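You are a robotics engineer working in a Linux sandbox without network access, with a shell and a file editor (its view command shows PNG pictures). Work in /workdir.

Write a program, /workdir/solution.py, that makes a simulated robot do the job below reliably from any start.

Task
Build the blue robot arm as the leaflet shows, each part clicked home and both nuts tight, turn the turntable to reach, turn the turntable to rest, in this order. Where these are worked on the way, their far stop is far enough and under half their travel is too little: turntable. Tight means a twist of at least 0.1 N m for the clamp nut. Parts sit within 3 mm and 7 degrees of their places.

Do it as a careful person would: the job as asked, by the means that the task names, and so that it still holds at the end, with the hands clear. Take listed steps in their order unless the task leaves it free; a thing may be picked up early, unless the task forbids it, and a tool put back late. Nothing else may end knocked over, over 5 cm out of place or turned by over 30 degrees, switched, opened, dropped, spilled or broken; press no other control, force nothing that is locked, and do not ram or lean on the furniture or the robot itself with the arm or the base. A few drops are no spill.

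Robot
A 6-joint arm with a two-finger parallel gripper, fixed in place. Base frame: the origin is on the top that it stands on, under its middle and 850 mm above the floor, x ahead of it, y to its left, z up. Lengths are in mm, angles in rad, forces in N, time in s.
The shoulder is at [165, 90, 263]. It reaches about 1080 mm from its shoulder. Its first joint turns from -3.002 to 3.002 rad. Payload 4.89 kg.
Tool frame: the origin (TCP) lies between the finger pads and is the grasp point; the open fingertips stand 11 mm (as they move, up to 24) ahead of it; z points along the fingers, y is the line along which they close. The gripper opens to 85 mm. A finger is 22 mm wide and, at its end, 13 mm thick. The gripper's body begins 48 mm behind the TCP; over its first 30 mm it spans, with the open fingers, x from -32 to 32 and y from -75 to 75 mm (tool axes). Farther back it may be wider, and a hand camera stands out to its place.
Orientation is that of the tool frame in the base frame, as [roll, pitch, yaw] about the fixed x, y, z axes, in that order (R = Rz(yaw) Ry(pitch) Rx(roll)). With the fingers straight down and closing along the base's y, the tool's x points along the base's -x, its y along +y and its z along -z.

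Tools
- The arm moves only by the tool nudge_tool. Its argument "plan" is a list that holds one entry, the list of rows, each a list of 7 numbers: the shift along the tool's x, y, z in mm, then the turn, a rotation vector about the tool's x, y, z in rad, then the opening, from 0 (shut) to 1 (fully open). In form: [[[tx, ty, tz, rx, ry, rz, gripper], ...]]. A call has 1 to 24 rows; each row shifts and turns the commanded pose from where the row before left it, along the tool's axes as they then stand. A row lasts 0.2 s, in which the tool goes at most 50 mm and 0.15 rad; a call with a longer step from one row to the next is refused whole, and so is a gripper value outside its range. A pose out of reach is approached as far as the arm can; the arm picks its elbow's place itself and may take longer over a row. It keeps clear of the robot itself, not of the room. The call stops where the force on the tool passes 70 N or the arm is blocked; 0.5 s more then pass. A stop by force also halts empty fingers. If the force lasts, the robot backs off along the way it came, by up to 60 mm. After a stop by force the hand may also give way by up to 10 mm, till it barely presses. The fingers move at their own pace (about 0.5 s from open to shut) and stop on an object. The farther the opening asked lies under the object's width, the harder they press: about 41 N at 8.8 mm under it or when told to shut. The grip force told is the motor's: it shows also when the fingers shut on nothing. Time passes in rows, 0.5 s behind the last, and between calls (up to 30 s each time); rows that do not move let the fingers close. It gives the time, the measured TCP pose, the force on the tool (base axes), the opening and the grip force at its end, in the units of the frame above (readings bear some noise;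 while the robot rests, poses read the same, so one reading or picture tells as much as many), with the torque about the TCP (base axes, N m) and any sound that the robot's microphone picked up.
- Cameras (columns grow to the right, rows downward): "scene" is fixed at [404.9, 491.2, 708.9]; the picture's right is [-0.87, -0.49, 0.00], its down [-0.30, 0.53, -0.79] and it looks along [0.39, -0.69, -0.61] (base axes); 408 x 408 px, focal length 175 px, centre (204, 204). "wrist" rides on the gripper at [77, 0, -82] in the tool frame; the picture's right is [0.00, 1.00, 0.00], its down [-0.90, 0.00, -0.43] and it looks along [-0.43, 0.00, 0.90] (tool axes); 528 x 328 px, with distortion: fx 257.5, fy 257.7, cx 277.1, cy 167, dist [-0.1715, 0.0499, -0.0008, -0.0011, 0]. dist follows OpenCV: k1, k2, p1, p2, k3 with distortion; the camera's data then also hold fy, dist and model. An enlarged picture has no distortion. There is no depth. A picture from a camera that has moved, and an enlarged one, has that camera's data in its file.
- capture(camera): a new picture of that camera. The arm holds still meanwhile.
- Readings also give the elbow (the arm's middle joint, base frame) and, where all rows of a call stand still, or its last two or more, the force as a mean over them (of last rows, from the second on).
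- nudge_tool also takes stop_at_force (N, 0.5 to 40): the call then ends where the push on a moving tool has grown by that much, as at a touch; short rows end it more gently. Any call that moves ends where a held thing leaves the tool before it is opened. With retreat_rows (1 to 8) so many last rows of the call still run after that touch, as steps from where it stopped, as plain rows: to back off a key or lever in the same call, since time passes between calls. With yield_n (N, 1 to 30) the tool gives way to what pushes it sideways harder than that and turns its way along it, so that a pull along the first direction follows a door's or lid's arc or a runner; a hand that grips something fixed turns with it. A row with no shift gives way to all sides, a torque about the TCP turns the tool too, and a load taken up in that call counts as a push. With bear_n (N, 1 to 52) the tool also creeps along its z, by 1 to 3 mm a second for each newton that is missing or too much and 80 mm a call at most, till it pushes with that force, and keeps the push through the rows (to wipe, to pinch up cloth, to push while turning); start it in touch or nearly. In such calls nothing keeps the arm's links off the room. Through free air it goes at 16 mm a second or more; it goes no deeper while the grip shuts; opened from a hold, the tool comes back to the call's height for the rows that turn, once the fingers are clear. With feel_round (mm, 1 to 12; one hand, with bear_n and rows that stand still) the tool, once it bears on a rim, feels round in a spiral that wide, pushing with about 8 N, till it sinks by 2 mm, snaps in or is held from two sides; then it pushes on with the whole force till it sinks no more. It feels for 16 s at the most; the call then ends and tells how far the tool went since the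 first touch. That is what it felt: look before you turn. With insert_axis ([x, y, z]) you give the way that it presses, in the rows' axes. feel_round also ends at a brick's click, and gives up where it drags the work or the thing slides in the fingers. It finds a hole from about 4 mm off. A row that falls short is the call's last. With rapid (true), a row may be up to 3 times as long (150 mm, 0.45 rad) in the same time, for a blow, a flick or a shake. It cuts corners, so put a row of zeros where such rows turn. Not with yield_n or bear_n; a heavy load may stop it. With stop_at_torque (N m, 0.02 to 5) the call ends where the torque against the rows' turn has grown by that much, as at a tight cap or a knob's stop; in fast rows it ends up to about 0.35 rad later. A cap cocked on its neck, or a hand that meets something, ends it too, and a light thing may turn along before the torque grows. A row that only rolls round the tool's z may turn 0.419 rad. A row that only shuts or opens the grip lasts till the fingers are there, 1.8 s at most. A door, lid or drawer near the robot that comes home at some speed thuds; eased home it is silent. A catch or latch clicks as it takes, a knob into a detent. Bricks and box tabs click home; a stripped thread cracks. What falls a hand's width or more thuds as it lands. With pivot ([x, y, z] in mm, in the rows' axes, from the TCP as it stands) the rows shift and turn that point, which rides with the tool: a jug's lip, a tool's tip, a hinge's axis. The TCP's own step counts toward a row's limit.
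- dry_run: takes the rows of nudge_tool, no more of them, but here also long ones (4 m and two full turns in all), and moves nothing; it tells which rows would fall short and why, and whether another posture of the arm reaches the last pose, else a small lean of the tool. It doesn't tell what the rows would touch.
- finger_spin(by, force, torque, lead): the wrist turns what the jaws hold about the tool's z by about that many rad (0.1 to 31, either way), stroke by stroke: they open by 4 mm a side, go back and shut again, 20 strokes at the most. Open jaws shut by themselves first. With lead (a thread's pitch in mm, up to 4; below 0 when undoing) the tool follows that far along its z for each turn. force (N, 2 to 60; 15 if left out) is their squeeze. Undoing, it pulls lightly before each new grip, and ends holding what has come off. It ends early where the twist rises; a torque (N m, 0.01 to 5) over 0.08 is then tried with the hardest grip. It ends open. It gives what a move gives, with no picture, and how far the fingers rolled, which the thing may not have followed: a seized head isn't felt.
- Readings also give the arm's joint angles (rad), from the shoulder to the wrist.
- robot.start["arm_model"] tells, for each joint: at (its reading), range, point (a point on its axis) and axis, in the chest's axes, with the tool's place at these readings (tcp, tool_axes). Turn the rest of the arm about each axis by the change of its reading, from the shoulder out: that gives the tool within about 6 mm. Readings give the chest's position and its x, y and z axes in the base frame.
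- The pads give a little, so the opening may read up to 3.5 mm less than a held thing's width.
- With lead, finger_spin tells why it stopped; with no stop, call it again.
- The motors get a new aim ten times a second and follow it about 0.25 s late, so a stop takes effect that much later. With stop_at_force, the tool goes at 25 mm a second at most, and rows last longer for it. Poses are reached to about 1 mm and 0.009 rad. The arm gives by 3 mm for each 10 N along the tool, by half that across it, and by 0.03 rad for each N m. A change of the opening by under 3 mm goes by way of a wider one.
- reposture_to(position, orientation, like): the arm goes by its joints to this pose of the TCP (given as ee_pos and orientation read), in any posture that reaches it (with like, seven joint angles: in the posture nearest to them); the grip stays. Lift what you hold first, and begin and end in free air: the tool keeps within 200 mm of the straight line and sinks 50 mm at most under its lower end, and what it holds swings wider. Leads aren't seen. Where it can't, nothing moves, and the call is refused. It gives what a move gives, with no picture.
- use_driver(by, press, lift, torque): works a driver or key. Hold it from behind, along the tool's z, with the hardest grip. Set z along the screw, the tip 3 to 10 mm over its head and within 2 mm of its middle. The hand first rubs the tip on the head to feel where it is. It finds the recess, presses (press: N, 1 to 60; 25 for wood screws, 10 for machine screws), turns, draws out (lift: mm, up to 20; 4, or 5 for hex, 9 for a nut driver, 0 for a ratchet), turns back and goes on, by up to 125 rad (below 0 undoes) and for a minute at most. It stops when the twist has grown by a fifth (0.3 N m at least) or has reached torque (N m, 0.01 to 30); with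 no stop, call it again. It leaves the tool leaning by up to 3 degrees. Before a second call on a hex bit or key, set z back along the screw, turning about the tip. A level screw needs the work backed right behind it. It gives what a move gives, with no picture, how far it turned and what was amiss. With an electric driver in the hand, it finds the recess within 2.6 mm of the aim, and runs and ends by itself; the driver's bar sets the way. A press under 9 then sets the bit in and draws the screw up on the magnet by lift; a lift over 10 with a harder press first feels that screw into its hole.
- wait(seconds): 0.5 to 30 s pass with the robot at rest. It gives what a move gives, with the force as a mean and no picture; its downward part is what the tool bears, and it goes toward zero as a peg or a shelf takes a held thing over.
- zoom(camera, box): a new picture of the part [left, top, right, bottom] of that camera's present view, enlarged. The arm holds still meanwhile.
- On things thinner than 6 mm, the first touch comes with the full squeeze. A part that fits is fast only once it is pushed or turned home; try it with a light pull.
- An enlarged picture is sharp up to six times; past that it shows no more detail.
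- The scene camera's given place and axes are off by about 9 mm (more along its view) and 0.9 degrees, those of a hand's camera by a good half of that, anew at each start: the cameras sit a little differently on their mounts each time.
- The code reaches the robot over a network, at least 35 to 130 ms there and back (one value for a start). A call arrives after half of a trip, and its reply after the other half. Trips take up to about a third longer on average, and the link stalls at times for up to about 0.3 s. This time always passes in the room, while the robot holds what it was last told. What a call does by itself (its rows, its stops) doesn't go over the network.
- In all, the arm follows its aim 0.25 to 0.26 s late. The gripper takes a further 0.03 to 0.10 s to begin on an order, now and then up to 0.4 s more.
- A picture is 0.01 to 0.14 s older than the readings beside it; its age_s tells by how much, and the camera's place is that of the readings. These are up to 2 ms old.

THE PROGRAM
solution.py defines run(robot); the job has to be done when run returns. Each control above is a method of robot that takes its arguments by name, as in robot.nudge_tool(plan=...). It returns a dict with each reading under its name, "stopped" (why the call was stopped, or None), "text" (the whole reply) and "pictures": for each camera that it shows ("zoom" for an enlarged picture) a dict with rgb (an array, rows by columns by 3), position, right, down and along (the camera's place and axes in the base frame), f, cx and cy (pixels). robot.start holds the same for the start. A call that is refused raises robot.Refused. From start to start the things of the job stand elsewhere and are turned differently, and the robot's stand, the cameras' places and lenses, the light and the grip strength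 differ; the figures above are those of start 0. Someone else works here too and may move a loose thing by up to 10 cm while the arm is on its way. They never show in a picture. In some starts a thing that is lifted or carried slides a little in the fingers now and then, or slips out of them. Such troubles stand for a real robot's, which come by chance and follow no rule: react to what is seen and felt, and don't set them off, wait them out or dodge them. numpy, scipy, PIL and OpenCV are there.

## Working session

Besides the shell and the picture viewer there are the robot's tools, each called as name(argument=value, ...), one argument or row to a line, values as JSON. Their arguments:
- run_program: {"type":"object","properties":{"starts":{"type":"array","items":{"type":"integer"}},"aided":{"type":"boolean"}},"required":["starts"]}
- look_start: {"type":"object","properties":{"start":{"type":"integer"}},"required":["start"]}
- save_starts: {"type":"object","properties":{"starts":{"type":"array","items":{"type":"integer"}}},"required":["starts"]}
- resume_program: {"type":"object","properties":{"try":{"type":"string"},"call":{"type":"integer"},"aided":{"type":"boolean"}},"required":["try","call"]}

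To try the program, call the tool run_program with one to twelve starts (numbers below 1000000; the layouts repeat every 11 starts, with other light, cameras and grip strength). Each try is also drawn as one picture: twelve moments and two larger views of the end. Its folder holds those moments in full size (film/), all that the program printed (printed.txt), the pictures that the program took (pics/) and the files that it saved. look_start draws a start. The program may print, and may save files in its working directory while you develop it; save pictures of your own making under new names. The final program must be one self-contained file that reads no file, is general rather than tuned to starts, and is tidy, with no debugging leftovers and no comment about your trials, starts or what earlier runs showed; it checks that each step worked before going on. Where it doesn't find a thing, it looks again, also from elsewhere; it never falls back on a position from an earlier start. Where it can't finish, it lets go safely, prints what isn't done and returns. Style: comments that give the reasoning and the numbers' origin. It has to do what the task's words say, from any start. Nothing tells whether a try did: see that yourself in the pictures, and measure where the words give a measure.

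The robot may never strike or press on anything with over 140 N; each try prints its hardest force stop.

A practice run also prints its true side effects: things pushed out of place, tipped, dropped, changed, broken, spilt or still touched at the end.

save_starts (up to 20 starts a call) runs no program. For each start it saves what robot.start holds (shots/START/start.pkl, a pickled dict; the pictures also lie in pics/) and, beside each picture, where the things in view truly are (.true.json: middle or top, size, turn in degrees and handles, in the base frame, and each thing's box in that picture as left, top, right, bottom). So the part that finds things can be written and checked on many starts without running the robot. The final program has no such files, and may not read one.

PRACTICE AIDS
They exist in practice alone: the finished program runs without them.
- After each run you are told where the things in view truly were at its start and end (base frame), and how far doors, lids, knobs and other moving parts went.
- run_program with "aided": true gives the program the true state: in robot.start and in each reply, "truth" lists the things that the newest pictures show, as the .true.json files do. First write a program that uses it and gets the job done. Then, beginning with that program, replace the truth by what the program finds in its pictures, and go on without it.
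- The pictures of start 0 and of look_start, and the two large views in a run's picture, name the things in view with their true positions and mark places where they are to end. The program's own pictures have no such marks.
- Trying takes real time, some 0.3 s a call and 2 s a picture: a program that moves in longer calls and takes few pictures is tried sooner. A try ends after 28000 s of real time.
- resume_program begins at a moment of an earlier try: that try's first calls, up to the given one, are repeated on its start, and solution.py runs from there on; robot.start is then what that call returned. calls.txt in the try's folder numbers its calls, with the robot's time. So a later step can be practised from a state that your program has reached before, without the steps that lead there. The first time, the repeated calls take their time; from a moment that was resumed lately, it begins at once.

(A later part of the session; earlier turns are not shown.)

```bash
cd /workdir && sed -n 1,320p src/h_job.py
```

```text
# ---------------------------------------------------------------- the job

PITCH = 0.8                   # of the M5 studs
TIGHT_TWIST = 0.11            # N m; a nut is tight from 0.1 on


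def insist(step, *arguments):
    """Takes a step, and up to twice more if it meets with a setback."""
    for _ in range(2):
        with contextlib.suppress(Setback):
            return step(*arguments)
    return step(*arguments)


class Job:
    def __init__(self, robot):
        self.arm, self.bench = Robot(robot), Bench()
        self.held = self.H = self.grip = None     # the part in the hand, its pose in the tool's frame, and the grasp's number
        self.reached = self.rested = False
        self.knocks, self.doubts = 0, []

    # ------------------------------------------------------------ moving

    def check_hold(self):
        """A part that has left the fingers will first be sought right under them: in its seat, if that is there."""
        arm, part = self.arm, self.held
        if part and (arm.width < part.grasps.width[self.grip] - 5 or "left the tool" in (arm.stopped or "")):
            T, seat, self.held = arm.T @ self.H, self.bench.seat_of(part), None
            part.T = seat if np.linalg.norm((T - seat)[:2, 3]) < 15 else self.bench.laid(part, T[:3, :3], arm.T[:3, 3])
            raise Setback("it slipped out of the fingers")

    def course(self):
        """The ways open to the hand as it is now, with what it holds."""
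        arm = self.arm
        bodies = [(np.eye(4), swept(round(arm.width)))] + ([(self.H, self.held.solid.boxes)] if self.held else [])
        return Course(Space(self.bench, [self.held], arm.T[:3, 3]), bodies)

    def travel(self, goal, opening=None):
        """Goes to a tool pose by a free way. An empty hand takes a narrower opening first, a wider one on arrival."""
        arm = self.arm
        opening = arm.aim if self.held or opening is None else min(FULL, opening)
        if opening < arm.aim:
            arm.open(opening)
        stops = self.course().way(arm.T, goal)
        if stops is None:
            raise NoWay("no free way was found")
        for stop in stops:
            arrived = arm.move(stop)
            self.check_hold()
            if not arrived:
                self.knocks += "force" in arm.stopped
                if self.knocks > 2:
                    raise Stuck("the arm keeps meeting something that has not been seen")
                raise Setback(f"the arm stopped on its way: {arm.stopped}")
        if opening > arm.aim:
            arm.open(opening)

    def visit(self, target, distance, rolls=(0,), acrosses=(0,), **wishes):
        """Brings the camera before a point; tells whether there is a free place for it and a way there."""
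        T = Space(self.bench).stance(target, distance, rolls, acrosses, **wishes)
        if T is not None:
            with contextlib.suppress(NoWay):
                self.travel(T, FULL)
                return True
        return False

    # ------------------------------------------------------------ looking

    def close_looks(self, target, size, distance=210):
        """Two views of a point along sight lines that lie well apart."""
        views, sight = [], None
        for _ in range(2):
            if any(self.visit(target, far, (0, 1.5, -1.5), (0, 0.45, -0.45), unlike=sight) for far in (distance, 1.5 * distance)):
                views.append(self.arm.look(target, size))
                sight = target - views[-1].camera[:3, 3]
        if not views:
            raise Setback("the camera cannot be brought there")
        return views

    def find_base(self):
        """Finds the base by its blue turntable, from high over the bench ahead, then to either side."""
        arm = self.arm
        arm.move(within_reach(raised(arm.T, max(0, 400 - arm.T[2, 3]))))
        for bearing in (0, -0.5, 0.5, -1, 0):
            outward = level(bearing)
            arm.move(tool_pose(FIRST_AXIS + 520 * outward + 250 * Z, 0.45 * outward - Z, 0))
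            sketch = Sketch(arm.look(FIRST_AXIS + 720 * outward - 263 * Z, 2000, balance=True), 2.5)
            spots = [sketch.rays_end(seed, DECK) for seed in sketch.blobs("blue", 6000)]
            spots = [spot for spot in spots if np.linalg.norm(spot - FIRST_AXIS) < 1200][:4]
            T, support = max((spot_stand(arm.look(spot, 260, balance=True)) for spot in spots), key=score_of, default=(None, 0))
            if support > FAIR:
                self.bench.set_stand(T, T)
                if self.calibrate():
                    return
        raise Stuck("the base was not found")

    def seek_base(self):
        """Finds the base anew when it is not as it was: someone may have moved it."""
        last = self.bench.base[:3, 3]
        if not any(self.visit(last, 520, (roll,)) and self.bench.spot_work(self.arm.look(last, 440)) for roll in (0, 1.5, -1.5)):
            raise Stuck("the base is no longer to be found")

    def look_at_work(self, point=(-60, 0, 120), size=300, distance=380):
        """Two views of a point in the turntable's frame, or else of the whole arm, in which the base and the
        turntable have been followed."""
        for _ in range(2):
            views = self.close_looks(apply(self.bench.turntable, point), size, distance)
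            if self.bench.track(views, True, WIDELY) > FAIR:
                break
            self.seek_base()
        return views

    def calibrate(self):
        """The camera sits up to a centimetre off its told place. Views of the base that differ in distance, in roll
        and in where it lies in the picture tell that from the base's own place."""
        target, views = self.bench.base[:3, 3] + 60 * Z, []
        for distance, roll, across in ((400, 0, 0), (270, 0, 0.55), (180, 0, 0), (270, 1.6, -0.5), (220, -1.6, 0), (270, -1.6, 0.5)):
            if self.visit(target, distance, (roll,), (across,)):
                views.append(self.arm.look(target, 140))
        if len(views) < 4:
            return False
        T, supports = calibrate(SOLIDS["stand"], self.bench.base, views)
        if sorted(supports)[1] < 0.8 * SURE:      # glare may spoil one view
            self.arm.mount[:] = np.eye(4)
            return False
        self.bench.set_stand(T, T)
        return True

    def bring_base_near(self):
        """The nuts are spun with the hand upright, which the arm can do to 915 mm from its first axis. A base that
        stands too far off for that is slid nearer by its servo cradle (48 mm wide), though less than 5 cm."""
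        arm, bench = self.arm, self.bench
        first = bench.base[:3, 3]
        inward = (FIRST_AXIS - first) * (1, 1, 0)
        way = min(44, np.linalg.norm(inward) - 845)
        if way < 20:
            return
        grips = [within_reach(bench.turntable @ pose((0, -3, 70.7 + fingertip(48)), axes(-Z, side * Y))) for side in SIDES]
        grip = min(grips, key=lambda T: abs(roll_of(T) + 0.5))
        self.travel(within_reach(raised(grip, 35)), 48 + ROOM)
        if arm.move(grip, step=5, stop_at_force=6) or gap(arm.T, grip)[0] < 2:
            arm.open(0)
            start, goal = arm.T, shifted(arm.T, way * unit(inward))
            for _ in range(3):        # the arm gives by some mm under the 12 N that it takes
                if gap(arm.T, goal)[0] < 2 or not arm.move(goal, step=3, stop_at_force=30):
                    break
            moved = (arm.T[:3, 3] - start[:3, 3]) * (1, 1, 0)
            bench.set_stand(shifted(bench.base, moved), shifted(bench.turntable, moved))
        self.let_go(48 + ROOM)
        self.look_at_work(40 * Z, 200, 280)

    def find_board(self):
        """The parts lie on and round a plywood board before the base."""
        bench, views = self.bench, []
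        for x in (-180, -420, 120):
            if self.visit(apply(bench.base, (x, -200, 0)), 620):
                views.append(self.arm.look(apply(bench.base, (x, -200, 0)), 2000))
                score, T = bench.spot_board(views)
                if score > 0.6:
                    bench.board = T
                    return
        raise Stuck("the parts board was not found")

    def tiles(self, rings):
        """Views 230 x 370 mm large that overlap along the board: first of the board itself, then of what is round it."""
        bench, views = self.bench, []
        spots = [[(x, 0, 0) for x in range(-340, 341, 170)] + [(x, 0, 0.4) for x in range(255, -256, -170)],
                 [(x, y, 0) for y in (-190, 190) for x in range(-425, 426, 170)] + [(510, 0, 0), (-510, 0, 0)]]
        for x, y, across in itertools.chain(*spots[:rings]):
            target = apply(bench.board, (x, y, 0))
            if self.visit(target, 400, acrosses=(across,)):       # the tiles overlap, so one may be left out
                views.append(self.arm.look(target, 230))
        return views

    def survey(self, views):
        """Brings what is known of the loose parts up to date with these views."""
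        bench = self.bench
        for part in bench.loose():
            if part.T is not None and any(view.inside(view.project(part.middle)[0], 25) for view in views):
                T, support = bench.measure(part, part.T, views, (4, 2, 1.5))
                part.T = T if support > FAIR else None
        bench.search([part for part in bench.loose() if part.T is None], views)

    def find_parts(self):
        views = self.tiles(1)
        self.bench.fit_board(views)
        self.survey(views)

    def locate(self, part):
        """Measures a part from close by. If it isn't where it was, it is sought round there, then farther and farther.

        In deep shade few edges show: a fair match will do if it comes up again where the part was, or if none is better.
        """
        bench, last, best = self.bench, None if part.T is None else part.middle, (None, FAIR, None)
        for rings in (None, 0, 1, 2, 2):
            if rings is not None:
                part.T = None
                if rings or last is not None:
                    self.survey(self.tiles(rings) if rings else self.close_looks(last * (1, 1, 0), 270, 330))
            if part.T is None:
                continue
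            seemed = part.middle
            views = self.close_looks(seemed, part.size)
            part.T, support = bench.examine(part, views)
            if support < PLAIN:
                T = part.T
                if bench.search([part], views, PLAIN)[part] > 1.1 * support:
                    T, support = bench.examine(part, views)
                part.T = T
            if support > (FAIR if rings == 0 and np.linalg.norm(part.middle - last) < 5 else 0.8 * SURE):
                return views if np.linalg.norm(part.middle - seemed) < 12 else self.locate(part)
            best = max(best, (part.T, support, views), key=score_of)
            if rings is not None:
                part.not_at.append(seemed)
        part.T, _, views = best
        if part.T is None:
            raise Stuck(f"the {part.name} was not found")
        part.not_at.clear()
        return views

    def regard(self, view):
        """Sees where the held part is between the pads.

        One picture tells little along its sight line. So a small shift is taken to lie across that line; a large one
        is a slide, which goes straight down, or a swing about the pads.
        """
        arm, solid = self.arm, self.held.solid
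        T, pads, close = arm.T @ self.H, apply(arm.T, Z * (fingertip(arm.width) - 4)), arm.T[:3, 1]
        sight, down = (pose(pads, axes(way - close * (way @ close), cross(close, way))) for way in (pads - view.camera[:3, 3], -Z))
        P, support = fit(solid, T, [view], (1.5, 1), (), (1, 0.3, 0.15, 0.01, 0.015, 0.01), sight)
        shifted_far = gap(P, T, apply(inv(T), pads))[0] > 1.2
        if shifted_far or support < SURE:
            slid, other = max((fit(solid, T, [view], (4, 2, 1), (), (0.3, 0.3, 5, 0.01, 0.15, 0.01), down,
                                   first=shifted(about(pads, swing * close) @ T, far * down[:3, 2]))
                               for far, swing in itertools.product((0, 4, 9), (0, -0.2, 0.2, -0.45, 0.45))), key=score_of)
            if other > support + (-0.03 if shifted_far else 0.1):
                P, support = slid, other
        if support > 0.7 * FAIR:
            self.H = inv(arm.T) @ P

    def inspect(self):
        """Looks over all that has been built; what has come off counts as loose again. Tells whether all sits."""
        bench, shares = self.bench, {"base": 1.0, "turntable": 1.0}
        built, split = [part for part in bench.parts if part.seated], bench.parts.index(bench.named("upper arm"))
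        for group, low in ((bench.parts[:split], True), (bench.parts[split:], False)):
            parts = [part for part in group if part.seated]
            if not parts:
                continue
            corners = np.vstack([apply(inv(bench.turntable) @ part.T, part.solid.corners) for part in parts])
            middle, size = (corners.min(0) + corners.max(0)) / 2, 0.7 * np.linalg.norm(np.ptp(corners, axis=0)) + 30
            if low:
                views = self.look_at_work(middle, max(size, 160), 300)
            else:
                views = self.close_looks(apply(bench.turntable, middle), size, 300)
                bench.track(views, False, WIDELY)
            shares.update({part.name: bench.in_seat(part, views) for part in parts})
        # A part that shows well in its seat vouches for the one that carries it, which may be all but hidden by now.
        for part in reversed(built):
            if shares[part.name] > FAIR:
                shares[part.carrier] = 1.0
        for part in built:
            shares[part.name] = min(shares[part.name], shares.get(part.carrier, 0.0))
            part.seated = shares[part.name] > FAINT
        return all(part.seated for part in built)

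    # ------------------------------------------------------------ handling

    def take(self, part, step, views):
        """Grips a part as planned, after a last look from right before it."""
        arm, bench, grasps = self.arm, self.bench, part.grasps
        G, width = grasps.G[step.g], grasps.width[step.g]
        self.travel(drawn_back(step.T @ G, APPROACH), width + step.room)
        view = arm.look(part.middle, part.size)
        blockers = bench.things(but=[part])
        T, support = fit(part.solid, part.T, [view], (4, 2, 1.5), blockers, (4, 4, 0.05, 0.004, 0.004, 0.1))
        if support < 0.6 * FAIR or gap(T, part.T, part.solid.centre)[0] > 3 or (gap(T, part.T)[1] > 0.08 and not part.threaded):
            raise Moved("it no longer lies where it did")
        T, _ = fit(part.solid, part.T, views + [view], (1.5, 1), blockers, (1, 1, 0.05, 0.004, 0.004, 1e-3 if part.threaded else 0.03))
        part.T = T @ inv(part.T) @ step.T
        goal = part.T @ G
        arm.settle(drawn_back(goal, 20), within=(0.6, 0.008))
        if arm.move(goal, step=4, stop_at_force=6) and gap(arm.T, goal)[0] > 0.7:
            arm.move(goal, stop_at_force=6)
        if gap(arm.T, goal)[0] > 2.5:
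            arm.move(drawn_back(goal, APPROACH), step=10)
            raise Setback("the fingers met something on their way to it")
        arm.open(0)
        if not -4.5 < arm.width - width < 3:
            shut = arm.width
            self.let_go(width + step.room)
            raise Setback(f"the fingers shut to {shut:.0f} mm on it, not to {width:.0f}")
        # The pads centre and align the part; only its place between them is left as it was.
        off = inv(arm.T) @ goal
        self.held, self.grip, self.H = part, step.g, pose(off[:3, 3] * (1, 0, 1), rotvec(off) * Y) @ inv(G)
        if step.twist:
            self.let_go(width + ROOM)
        elif self.is_fast():
            if part.threaded:
                self.tighten()
            self.leave_seated(part)
        else:
            arm.move(*self.course().lift_off(arm.T), step=12)
            self.check_hold()

    def is_fast(self):
        """Tries a held part that stands in its seat with a light pull: it may have clicked unheard."""
        arm, part, start = self.arm, self.held, self.arm.T
        off = apply(arm.T @ self.H, part.solid.centre) - apply(self.bench.seat_of(part), part.solid.centre)
        if np.hypot(*off[:2]) > 5 or not -10 < off[2] < part.depth:
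            return False
        # The arm gives by 3 mm under the 10 N that would lift the base.
        came = arm.move(raised(start, 7), step=1, stop_at_force=5)
        self.check_hold()
        if not came:
            arm.move(start)
        return not came

    def leave_seated(self, part):
        """Lets go of a part that is home, and sees that it stays there."""
        self.let_go(part.grasps.width[self.grip] + TIGHT)
```

```bash
cd /workdir && sed -n 321,630p src/h_job.py
```

```text
        part.T, part.seated = self.bench.seat_of(part), True
        if self.bench.in_seat(part, [self.arm.look(part.middle, part.size)]) < FAIR and not self.inspect():
            raise Setback("it is not seen in its seat")

    def let_go(self, opening, back=APPROACH):
        arm = self.arm
        if self.held:
            self.held.T, self.held = arm.T @ self.H, None
        arm.open(min(FULL, opening))
        arm.move(within_reach(drawn_back(arm.T, back)), step=8)

    def park(self, planner):
        """Puts the held part down on the board."""
        arm, part, width = self.arm, self.held, self.held.grasps.width[self.grip]
        for _ in range(3):
            H, place = self.H, planner.parking(self.grip, self.H)
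            if place is None:
                raise Setback("there is no room to put it down")
            leaving, lying = place
            self.travel(raised(leaving @ inv(H), 20))
            self.regard(arm.look(apply(arm.T @ H, part.solid.centre), part.size))
            if np.all(np.less(gap(H, self.H, part.solid.centre), (2, 0.08))):
                break
        stands = apply(leaving, part.solid.corners)[:, 2].min() < BOARD[2] + 0.1       # else it has to fall a few mm
        arm.move(raised(arm.T, -24 if stands else -20), step=2.5, stop_at_force=3)
        # A part that is to topple needs room to do so between the fingers.
        topples = all(angle(leaving[2, :3], (lying @ S)[2, :3]) > 0.2 for S in part.symmetries)
        wide = topples and Space(self.bench, [part], arm.T[:3, 3]).clearance(arm.T, swept(width, 40, APPROACH)) > 3
        self.let_go(width + (40 if wide else ROOM), 2 * APPROACH if topples else APPROACH)
        part.T = lying

    def insert(self, planner):
        """Brings the held part over its seat, lines it up by one picture of both, and puts it home."""
        arm, bench, part = self.arm, self.bench, self.held
        way_round, width = inv(planner.seat) @ planner.at_seat(self.grip)[0], part.grasps.width[self.grip]
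        base, sought = "only" if part.carrier == "base" else False, False

        def goal(height):
            return raised(bench.seat_of(part) @ way_round @ inv(self.H), height)

        for _ in range(4):
            self.travel(goal(part.depth + HOVER))
            aim = goal(0)
            view = arm.look(bench.seat_of(part)[:3, 3] + (part.depth + 10) * Z, max(110, part.size + 20))
            self.regard(view)
            seen = any(bench.track([view], base, reaches, [(part.solid, arm.T @ self.H)]) > FAIR
                       for reaches in (CLOSELY, WIDELY))
            # If the work doesn't show, it has been moved or the hand hides it: views from elsewhere do for both.
            sought = not seen and not sought
            if sought:
                self.look_at_work()
            if part.threaded and (np.hypot(*self.H[:2, 3]) > 1.3 or gap(self.H, inv(part.grasps.G[self.grip]))[0] > 3.5):
                raise Setback("it has slid too far in the fingers to be spun")
            if sought or np.any(np.greater(gap(aim, goal(0)), (3, 0.06))):
                if Space(bench, [part], goal(0)[:3, 3]).grip_cost(goal(0), width, TIGHT, part.depth + 3) == np.inf:
                    raise Setback("as it is held now, the fingers would be in the way")
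                continue
            arm.settle(goal(part.depth + 3), self.H[:3, 3], (0.35, 0.006))
            self.check_hold()
            if self.screw_on() if part.threaded else (self.press_home() or (self.height() < 3 and self.is_fast())):
                return self.leave_seated(part)
            arm.move(raised(arm.T, part.depth + 6 - self.height()), step=3, stop_at_force=10)
            self.check_hold()
        raise Setback("it did not go into its seat")

    def height(self):
        """Of the held part's foot over its seat; one that is alike on both sides may be held either way up."""
        return min((self.arm.T @ self.H @ S)[2, 3] for S in self.held.symmetries) - self.bench.seat_of(self.held)[2, 3]

    def bear(self, force, **options):
        """Pushes straight down with this force."""
        self.arm.send([self.arm.T] * 3, bear_n=force, insert_axis=[float(v) for v in -self.arm.T[2, :3]], **options)
        self.check_hold()

    def press_home(self):
        """Lowers the held part to a touch, then feels it in and pushes till it clicks. Tells whether it is home."""
        arm, part = self.arm, self.held
        overhang = np.linalg.norm((self.bench.seat_of(part) - self.bench.turntable)[:2, 3]) > 60 and part.carrier != "base"
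        arm.has_heard("snap")
        touched = not arm.move(raised(arm.T, -self.height() - 5), step=1.5 if overhang else 2.5, stop_at_force=4)
        self.check_hold()
        # Out on the forearm, more than 12 N could tip the base, which weighs little more than that.
        for force in (6, 9, 12) if overhang else (10, 15, 22):
            if arm.has_heard("snap") or (not part.clicks and touched and self.height() < 2.5):
                return True
            if not touched or self.height() < -6:
                return False
            self.bear(force, feel_round=2)
        return arm.has_heard("snap") or (not part.clicks and self.height() < 2.5)

    def screw_on(self):
        """Sets the held nut on its stud and screws it tight; tells whether it found the stud."""
        arm = self.arm
        # The thread takes it 4.4 mm over the bar; on the stud's end it would stand 6.2 mm over it.
        touched = not arm.move(raised(arm.T, 1.5 - self.height()), step=1.5, stop_at_force=3)
        self.check_hold()
        if touched and self.height() > 5.6:
            self.bear(5, feel_round=2)
        if touched:
            self.tighten()
        return touched

    def tighten(self):
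        """Spins the held nut down its stud, clockwise from above, then turns it on with the hardest grip."""
        arm, nut, width = self.arm, self.held, self.held.grasps.width[self.grip]
        seated = pose(self.bench.seat_of(nut)[:3, 3] + nut.grasps.G[self.grip][2, 3] * Z, arm.T[:3, :3])
        nut.T, self.held = arm.T @ self.H, None       # from here on the fingers keep letting go of it

        def spin(by, force, torque):
            text = arm.call("finger_spin", by=by, force=force, torque=torque, lead=PITCH)["text"]
            arm.aim = width + 8                       # as the call leaves the fingers
            if "nothing" in text:
                self.let_go(width + ROOM)
                raise Setback("it fell off its stud")
            # The tool follows the thread even while the pads slip on the nut, and may creep aside.
            arm.move(raised(seated, max(0, arm.T[2, 3] - seated[2, 3])))
            return "rose to the torque" in text

        def stands_twist():
            arm.open(0)
            arm.send([arm.T @ pose(turn=0.025 * k * Z) for k in range(1, 25)], stop_at_torque=TIGHT_TWIST)
            stood = "torque" in (arm.stopped or "")
            arm.open(width + 8)
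            return stood

        # It runs freely for 6 turns, of which a call makes 2 or 3. On the bar the twist grows by 0.1 N m in 0.15 rad.
        # The pads slip at 0.006 N m for each newton of grip, so a weak grip gets it tight but never feels 0.2 N m.
        down = 0
        for _ in range(8):
            if spin(31, 15, 0.06):
                down += 1
                spin(6, 60, 0.2)
                if stands_twist():
                    return
                if down == 3:
                    self.doubts.append(f"the {nut.name} is down, but the pads slip on it under {TIGHT_TWIST} N m")
                    return
        self.let_go(width + ROOM)
        raise Setback("it did not come down its stud")

    # ------------------------------------------------------------ building

    def plan(self, part, straight=True):
        """A planner and its first step for a part; the step is None if there is no way."""
        planner = Planner(self.bench, part)
        steps = (planner.first_step(straight, twist) for twist in (0, 0.35, -0.35, 0.7, -0.7))
        return planner, next(filter(None, steps), None)

    def handle(self, part, straight=True):
        """Takes a part one step on: into its seat, if that is allowed and can be done in one go."""
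        views = self.locate(part)
        planner, step = self.plan(part, straight)
        if step is None:
            return self.make_room(part, planner)
        try:
            self.take(part, step, views)
            if self.held and step.straight:
                self.insert(planner)
            elif self.held:
                self.park(planner)
        except Setback as setback:
            if not isinstance(setback, Moved):
                part.grasps.spurn(step.g)
            raise

    def make_room(self, part, planner):
        """For a part that cannot be gripped where it lies: moves the loose part that is in the way, or else pushes
        the part itself into the open."""
        arm, bench = self.arm, self.bench
        skin = apply(part.T, part.solid.skin[::9])
        distance = {other: other.solid.distance(apply(inv(other.T), skin)).min()
                    for other in bench.loose() if other is not part and other.T is not None}
        near = sorted((other for other in distance if distance[other] < 40), key=distance.get)
        shove = None if near and Planner(bench, part, gone=near).first_step() else planner.shove()
        if shove is None:
            for other in near:
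                if self.plan(other, False)[1]:
                    return self.handle(other, False)
            shove = planner.shove()
        if shove is None:
            raise Setback("no grip on it was found")
        push, start, opening = shove
        self.travel(drawn_back(start, APPROACH), opening)
        if arm.move(start, step=4, stop_at_force=4):
            arm.move(shifted(start, push + 4 * unit(push)), step=4, stop_at_force=5)
            part.T = bench.tipped(part, shifted(part.T, (arm.T - start)[:3, 3] - 4 * unit(push)))
        arm.move(shifted(arm.T, -2 * unit(push)), drawn_back(arm.T, APPROACH), step=8)

    def next_part(self):
        """The part to handle next and whether it is to go into its seat. Before the arm rises and reaches out over
        the bench, the parts that would then be hard to get at are moved."""
        part, *later = self.bench.loose()
        if part.name == "upper arm":
            for other in later:
                if other.T is not None and not other.cleared and apply(inv(self.bench.base), other.middle)[1] > -150:
                    other.cleared = True
                    step = Planner(self.bench, other, self.bench.to_come(other), later[:later.index(other)] + [part]).first_step()
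                    if step is None or step.cost > AGAIN + 4:
                        return other, False
        return part, True

    def recover(self):
        """After a setback: gets the hand empty and free."""
        arm, part = self.arm, self.held
        if part:
            with contextlib.suppress(Setback):
                self.park(Planner(self.bench, part))
            if self.held:
                self.put_aside()
        elif arm.aim < arm.width - 3:
            arm.open(min(FULL, arm.width + TIGHT))

    def put_aside(self):
        """Sets the held part down as it hangs from the upright hand on the emptiest spot of the board, or, if there is
        no free way there, right where it is."""
        arm, part = self.arm, self.held
        with contextlib.suppress(Setback):
            self.travel(within_reach(tool_pose(Space(self.bench, [part]).spots(part)[0] + 150 * Z, -Z, roll_of(arm.T))))
        if self.held:
            corners = apply(arm.T @ self.H, part.solid.corners)
            arm.move(raised(arm.T, (self.bench.ground(corners) - corners[:, 2]).max() - 3), step=4, stop_at_force=3)
            self.let_go(arm.width + TIGHT)

    def build(self):
        """Puts the parts in, in order. The work is looked over at the end, and whenever something is heard to pop off."""
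        tries = collections.Counter()
        while self.bench.loose() or not insist(self.inspect):
            part, straight = self.next_part()
            tries[part] += 1
            if tries[part] > 14:
                raise Stuck(f"the {part.name} could not be put in")
            try:
                self.handle(part, straight)
            except Setback as setback:
                print(f"{part.name}: {setback}")
                self.recover()
            if self.arm.has_heard("pop"):
                insist(self.inspect)

    # ------------------------------------------------------------ the turntable

    def astride(self, turned, lean, side):
        """The tool pose with the fingers on either side of the forearm's beam, 12 mm down, at this turntable angle."""
        bench = self.bench
        beam = bench.base @ pose(turn=turned * Z) @ inv(bench.turntable) @ bench.named("forearm").T
        z = unit(np.tan(lean) * unit((bench.base[:3, 3] - FIRST_AXIS) * (1, 1, 0)) - Z)
        return pose(apply(beam, (-56, 0, 10)) - z * fingertip(22), axes(z, side * beam[:3, 0]))

    def turn_to(self, goal):
        """Leads the built arm round to one of its stops between loose fingers, which put no twist on its joints."""
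        arm, bench = self.arm, self.bench
        start, way = bench.turned, 1 if goal else -1
        for lean, side in itertools.product(np.arange(0, 0.6, 0.1), SIDES):
            poses = [self.astride(turned, lean, side) for turned in np.linspace(-0.25, REACH + 0.25, 14)]
            if (all(links(T) is not None and links(drawn_back(T, APPROACH)) is not None for T in poses)
                    and abs(np.diff([roll_of(T) for T in poses])).max() < 1):
                break
        else:
            raise Stuck("the forearm cannot be reached all the way round")
        self.travel(drawn_back(self.astride(start, lean, side), APPROACH), 22)
        if arm.move(self.astride(start, lean, side), step=3, stop_at_force=4):
            # The beam lags the fingers by about 0.07 rad. The last stretch goes at 3 mm a second, so as to touch gently.
            near = goal - way * 0.08
            if way * (near - start) > 0:
                arm.follow([self.astride(a, lean, side) for a in np.linspace(start, near, 2 + int(abs(near - start) / 0.04))], stop_at_force=7)
            else:
                near = start
            if not arm.stopped:
                arm.follow([self.astride(a, lean, side) for a in np.arange(near, goal + way * 0.2, way * 0.007)], stop_at_force=4)
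            arm.move(self.astride(goal, lean, side), step=2)
            bench.set_stand(bench.base, bench.base @ pose(turn=goal * Z))
        arm.move(drawn_back(arm.T, APPROACH), step=8)
        self.look_at_work()
        return abs(bench.turned - goal) < 0.05

    def do(self):
        self.find_base()
        self.bring_base_near()
        self.find_board()
        self.find_parts()
        self.build()
        self.reached = any(insist(self.turn_to, REACH) for _ in range(3))
        self.rested = any(insist(self.turn_to, 0) for _ in range(3))

    def finish(self):
        """Leaves the hand empty, open and clear of the work, and tells what is not done."""
        if self.held:
            self.put_aside()
        if self.bench.base is not None:
            with contextlib.suppress(Setback):
                self.visit(apply(self.bench.base, (-220, -220, 0)), 420)
        undone = ([f"the {part.name} is not in" for part in self.bench.loose()] + self.doubts
                  + ["the turntable was not turned to REACH"] * (not self.reached)
                  + ["the turntable was not turned back to REST"] * (not self.rested))
        print("Not done: " + "; ".join(undone) + "." if undone else "The arm is built, and was turned to REACH and back to REST.")


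def run(robot):
    job = Job(robot)
    try:
        job.do()
    except (Stuck, Setback, robot.Refused) as trouble:
        print(f"Giving up: {trouble}.")
    job.finish()
```

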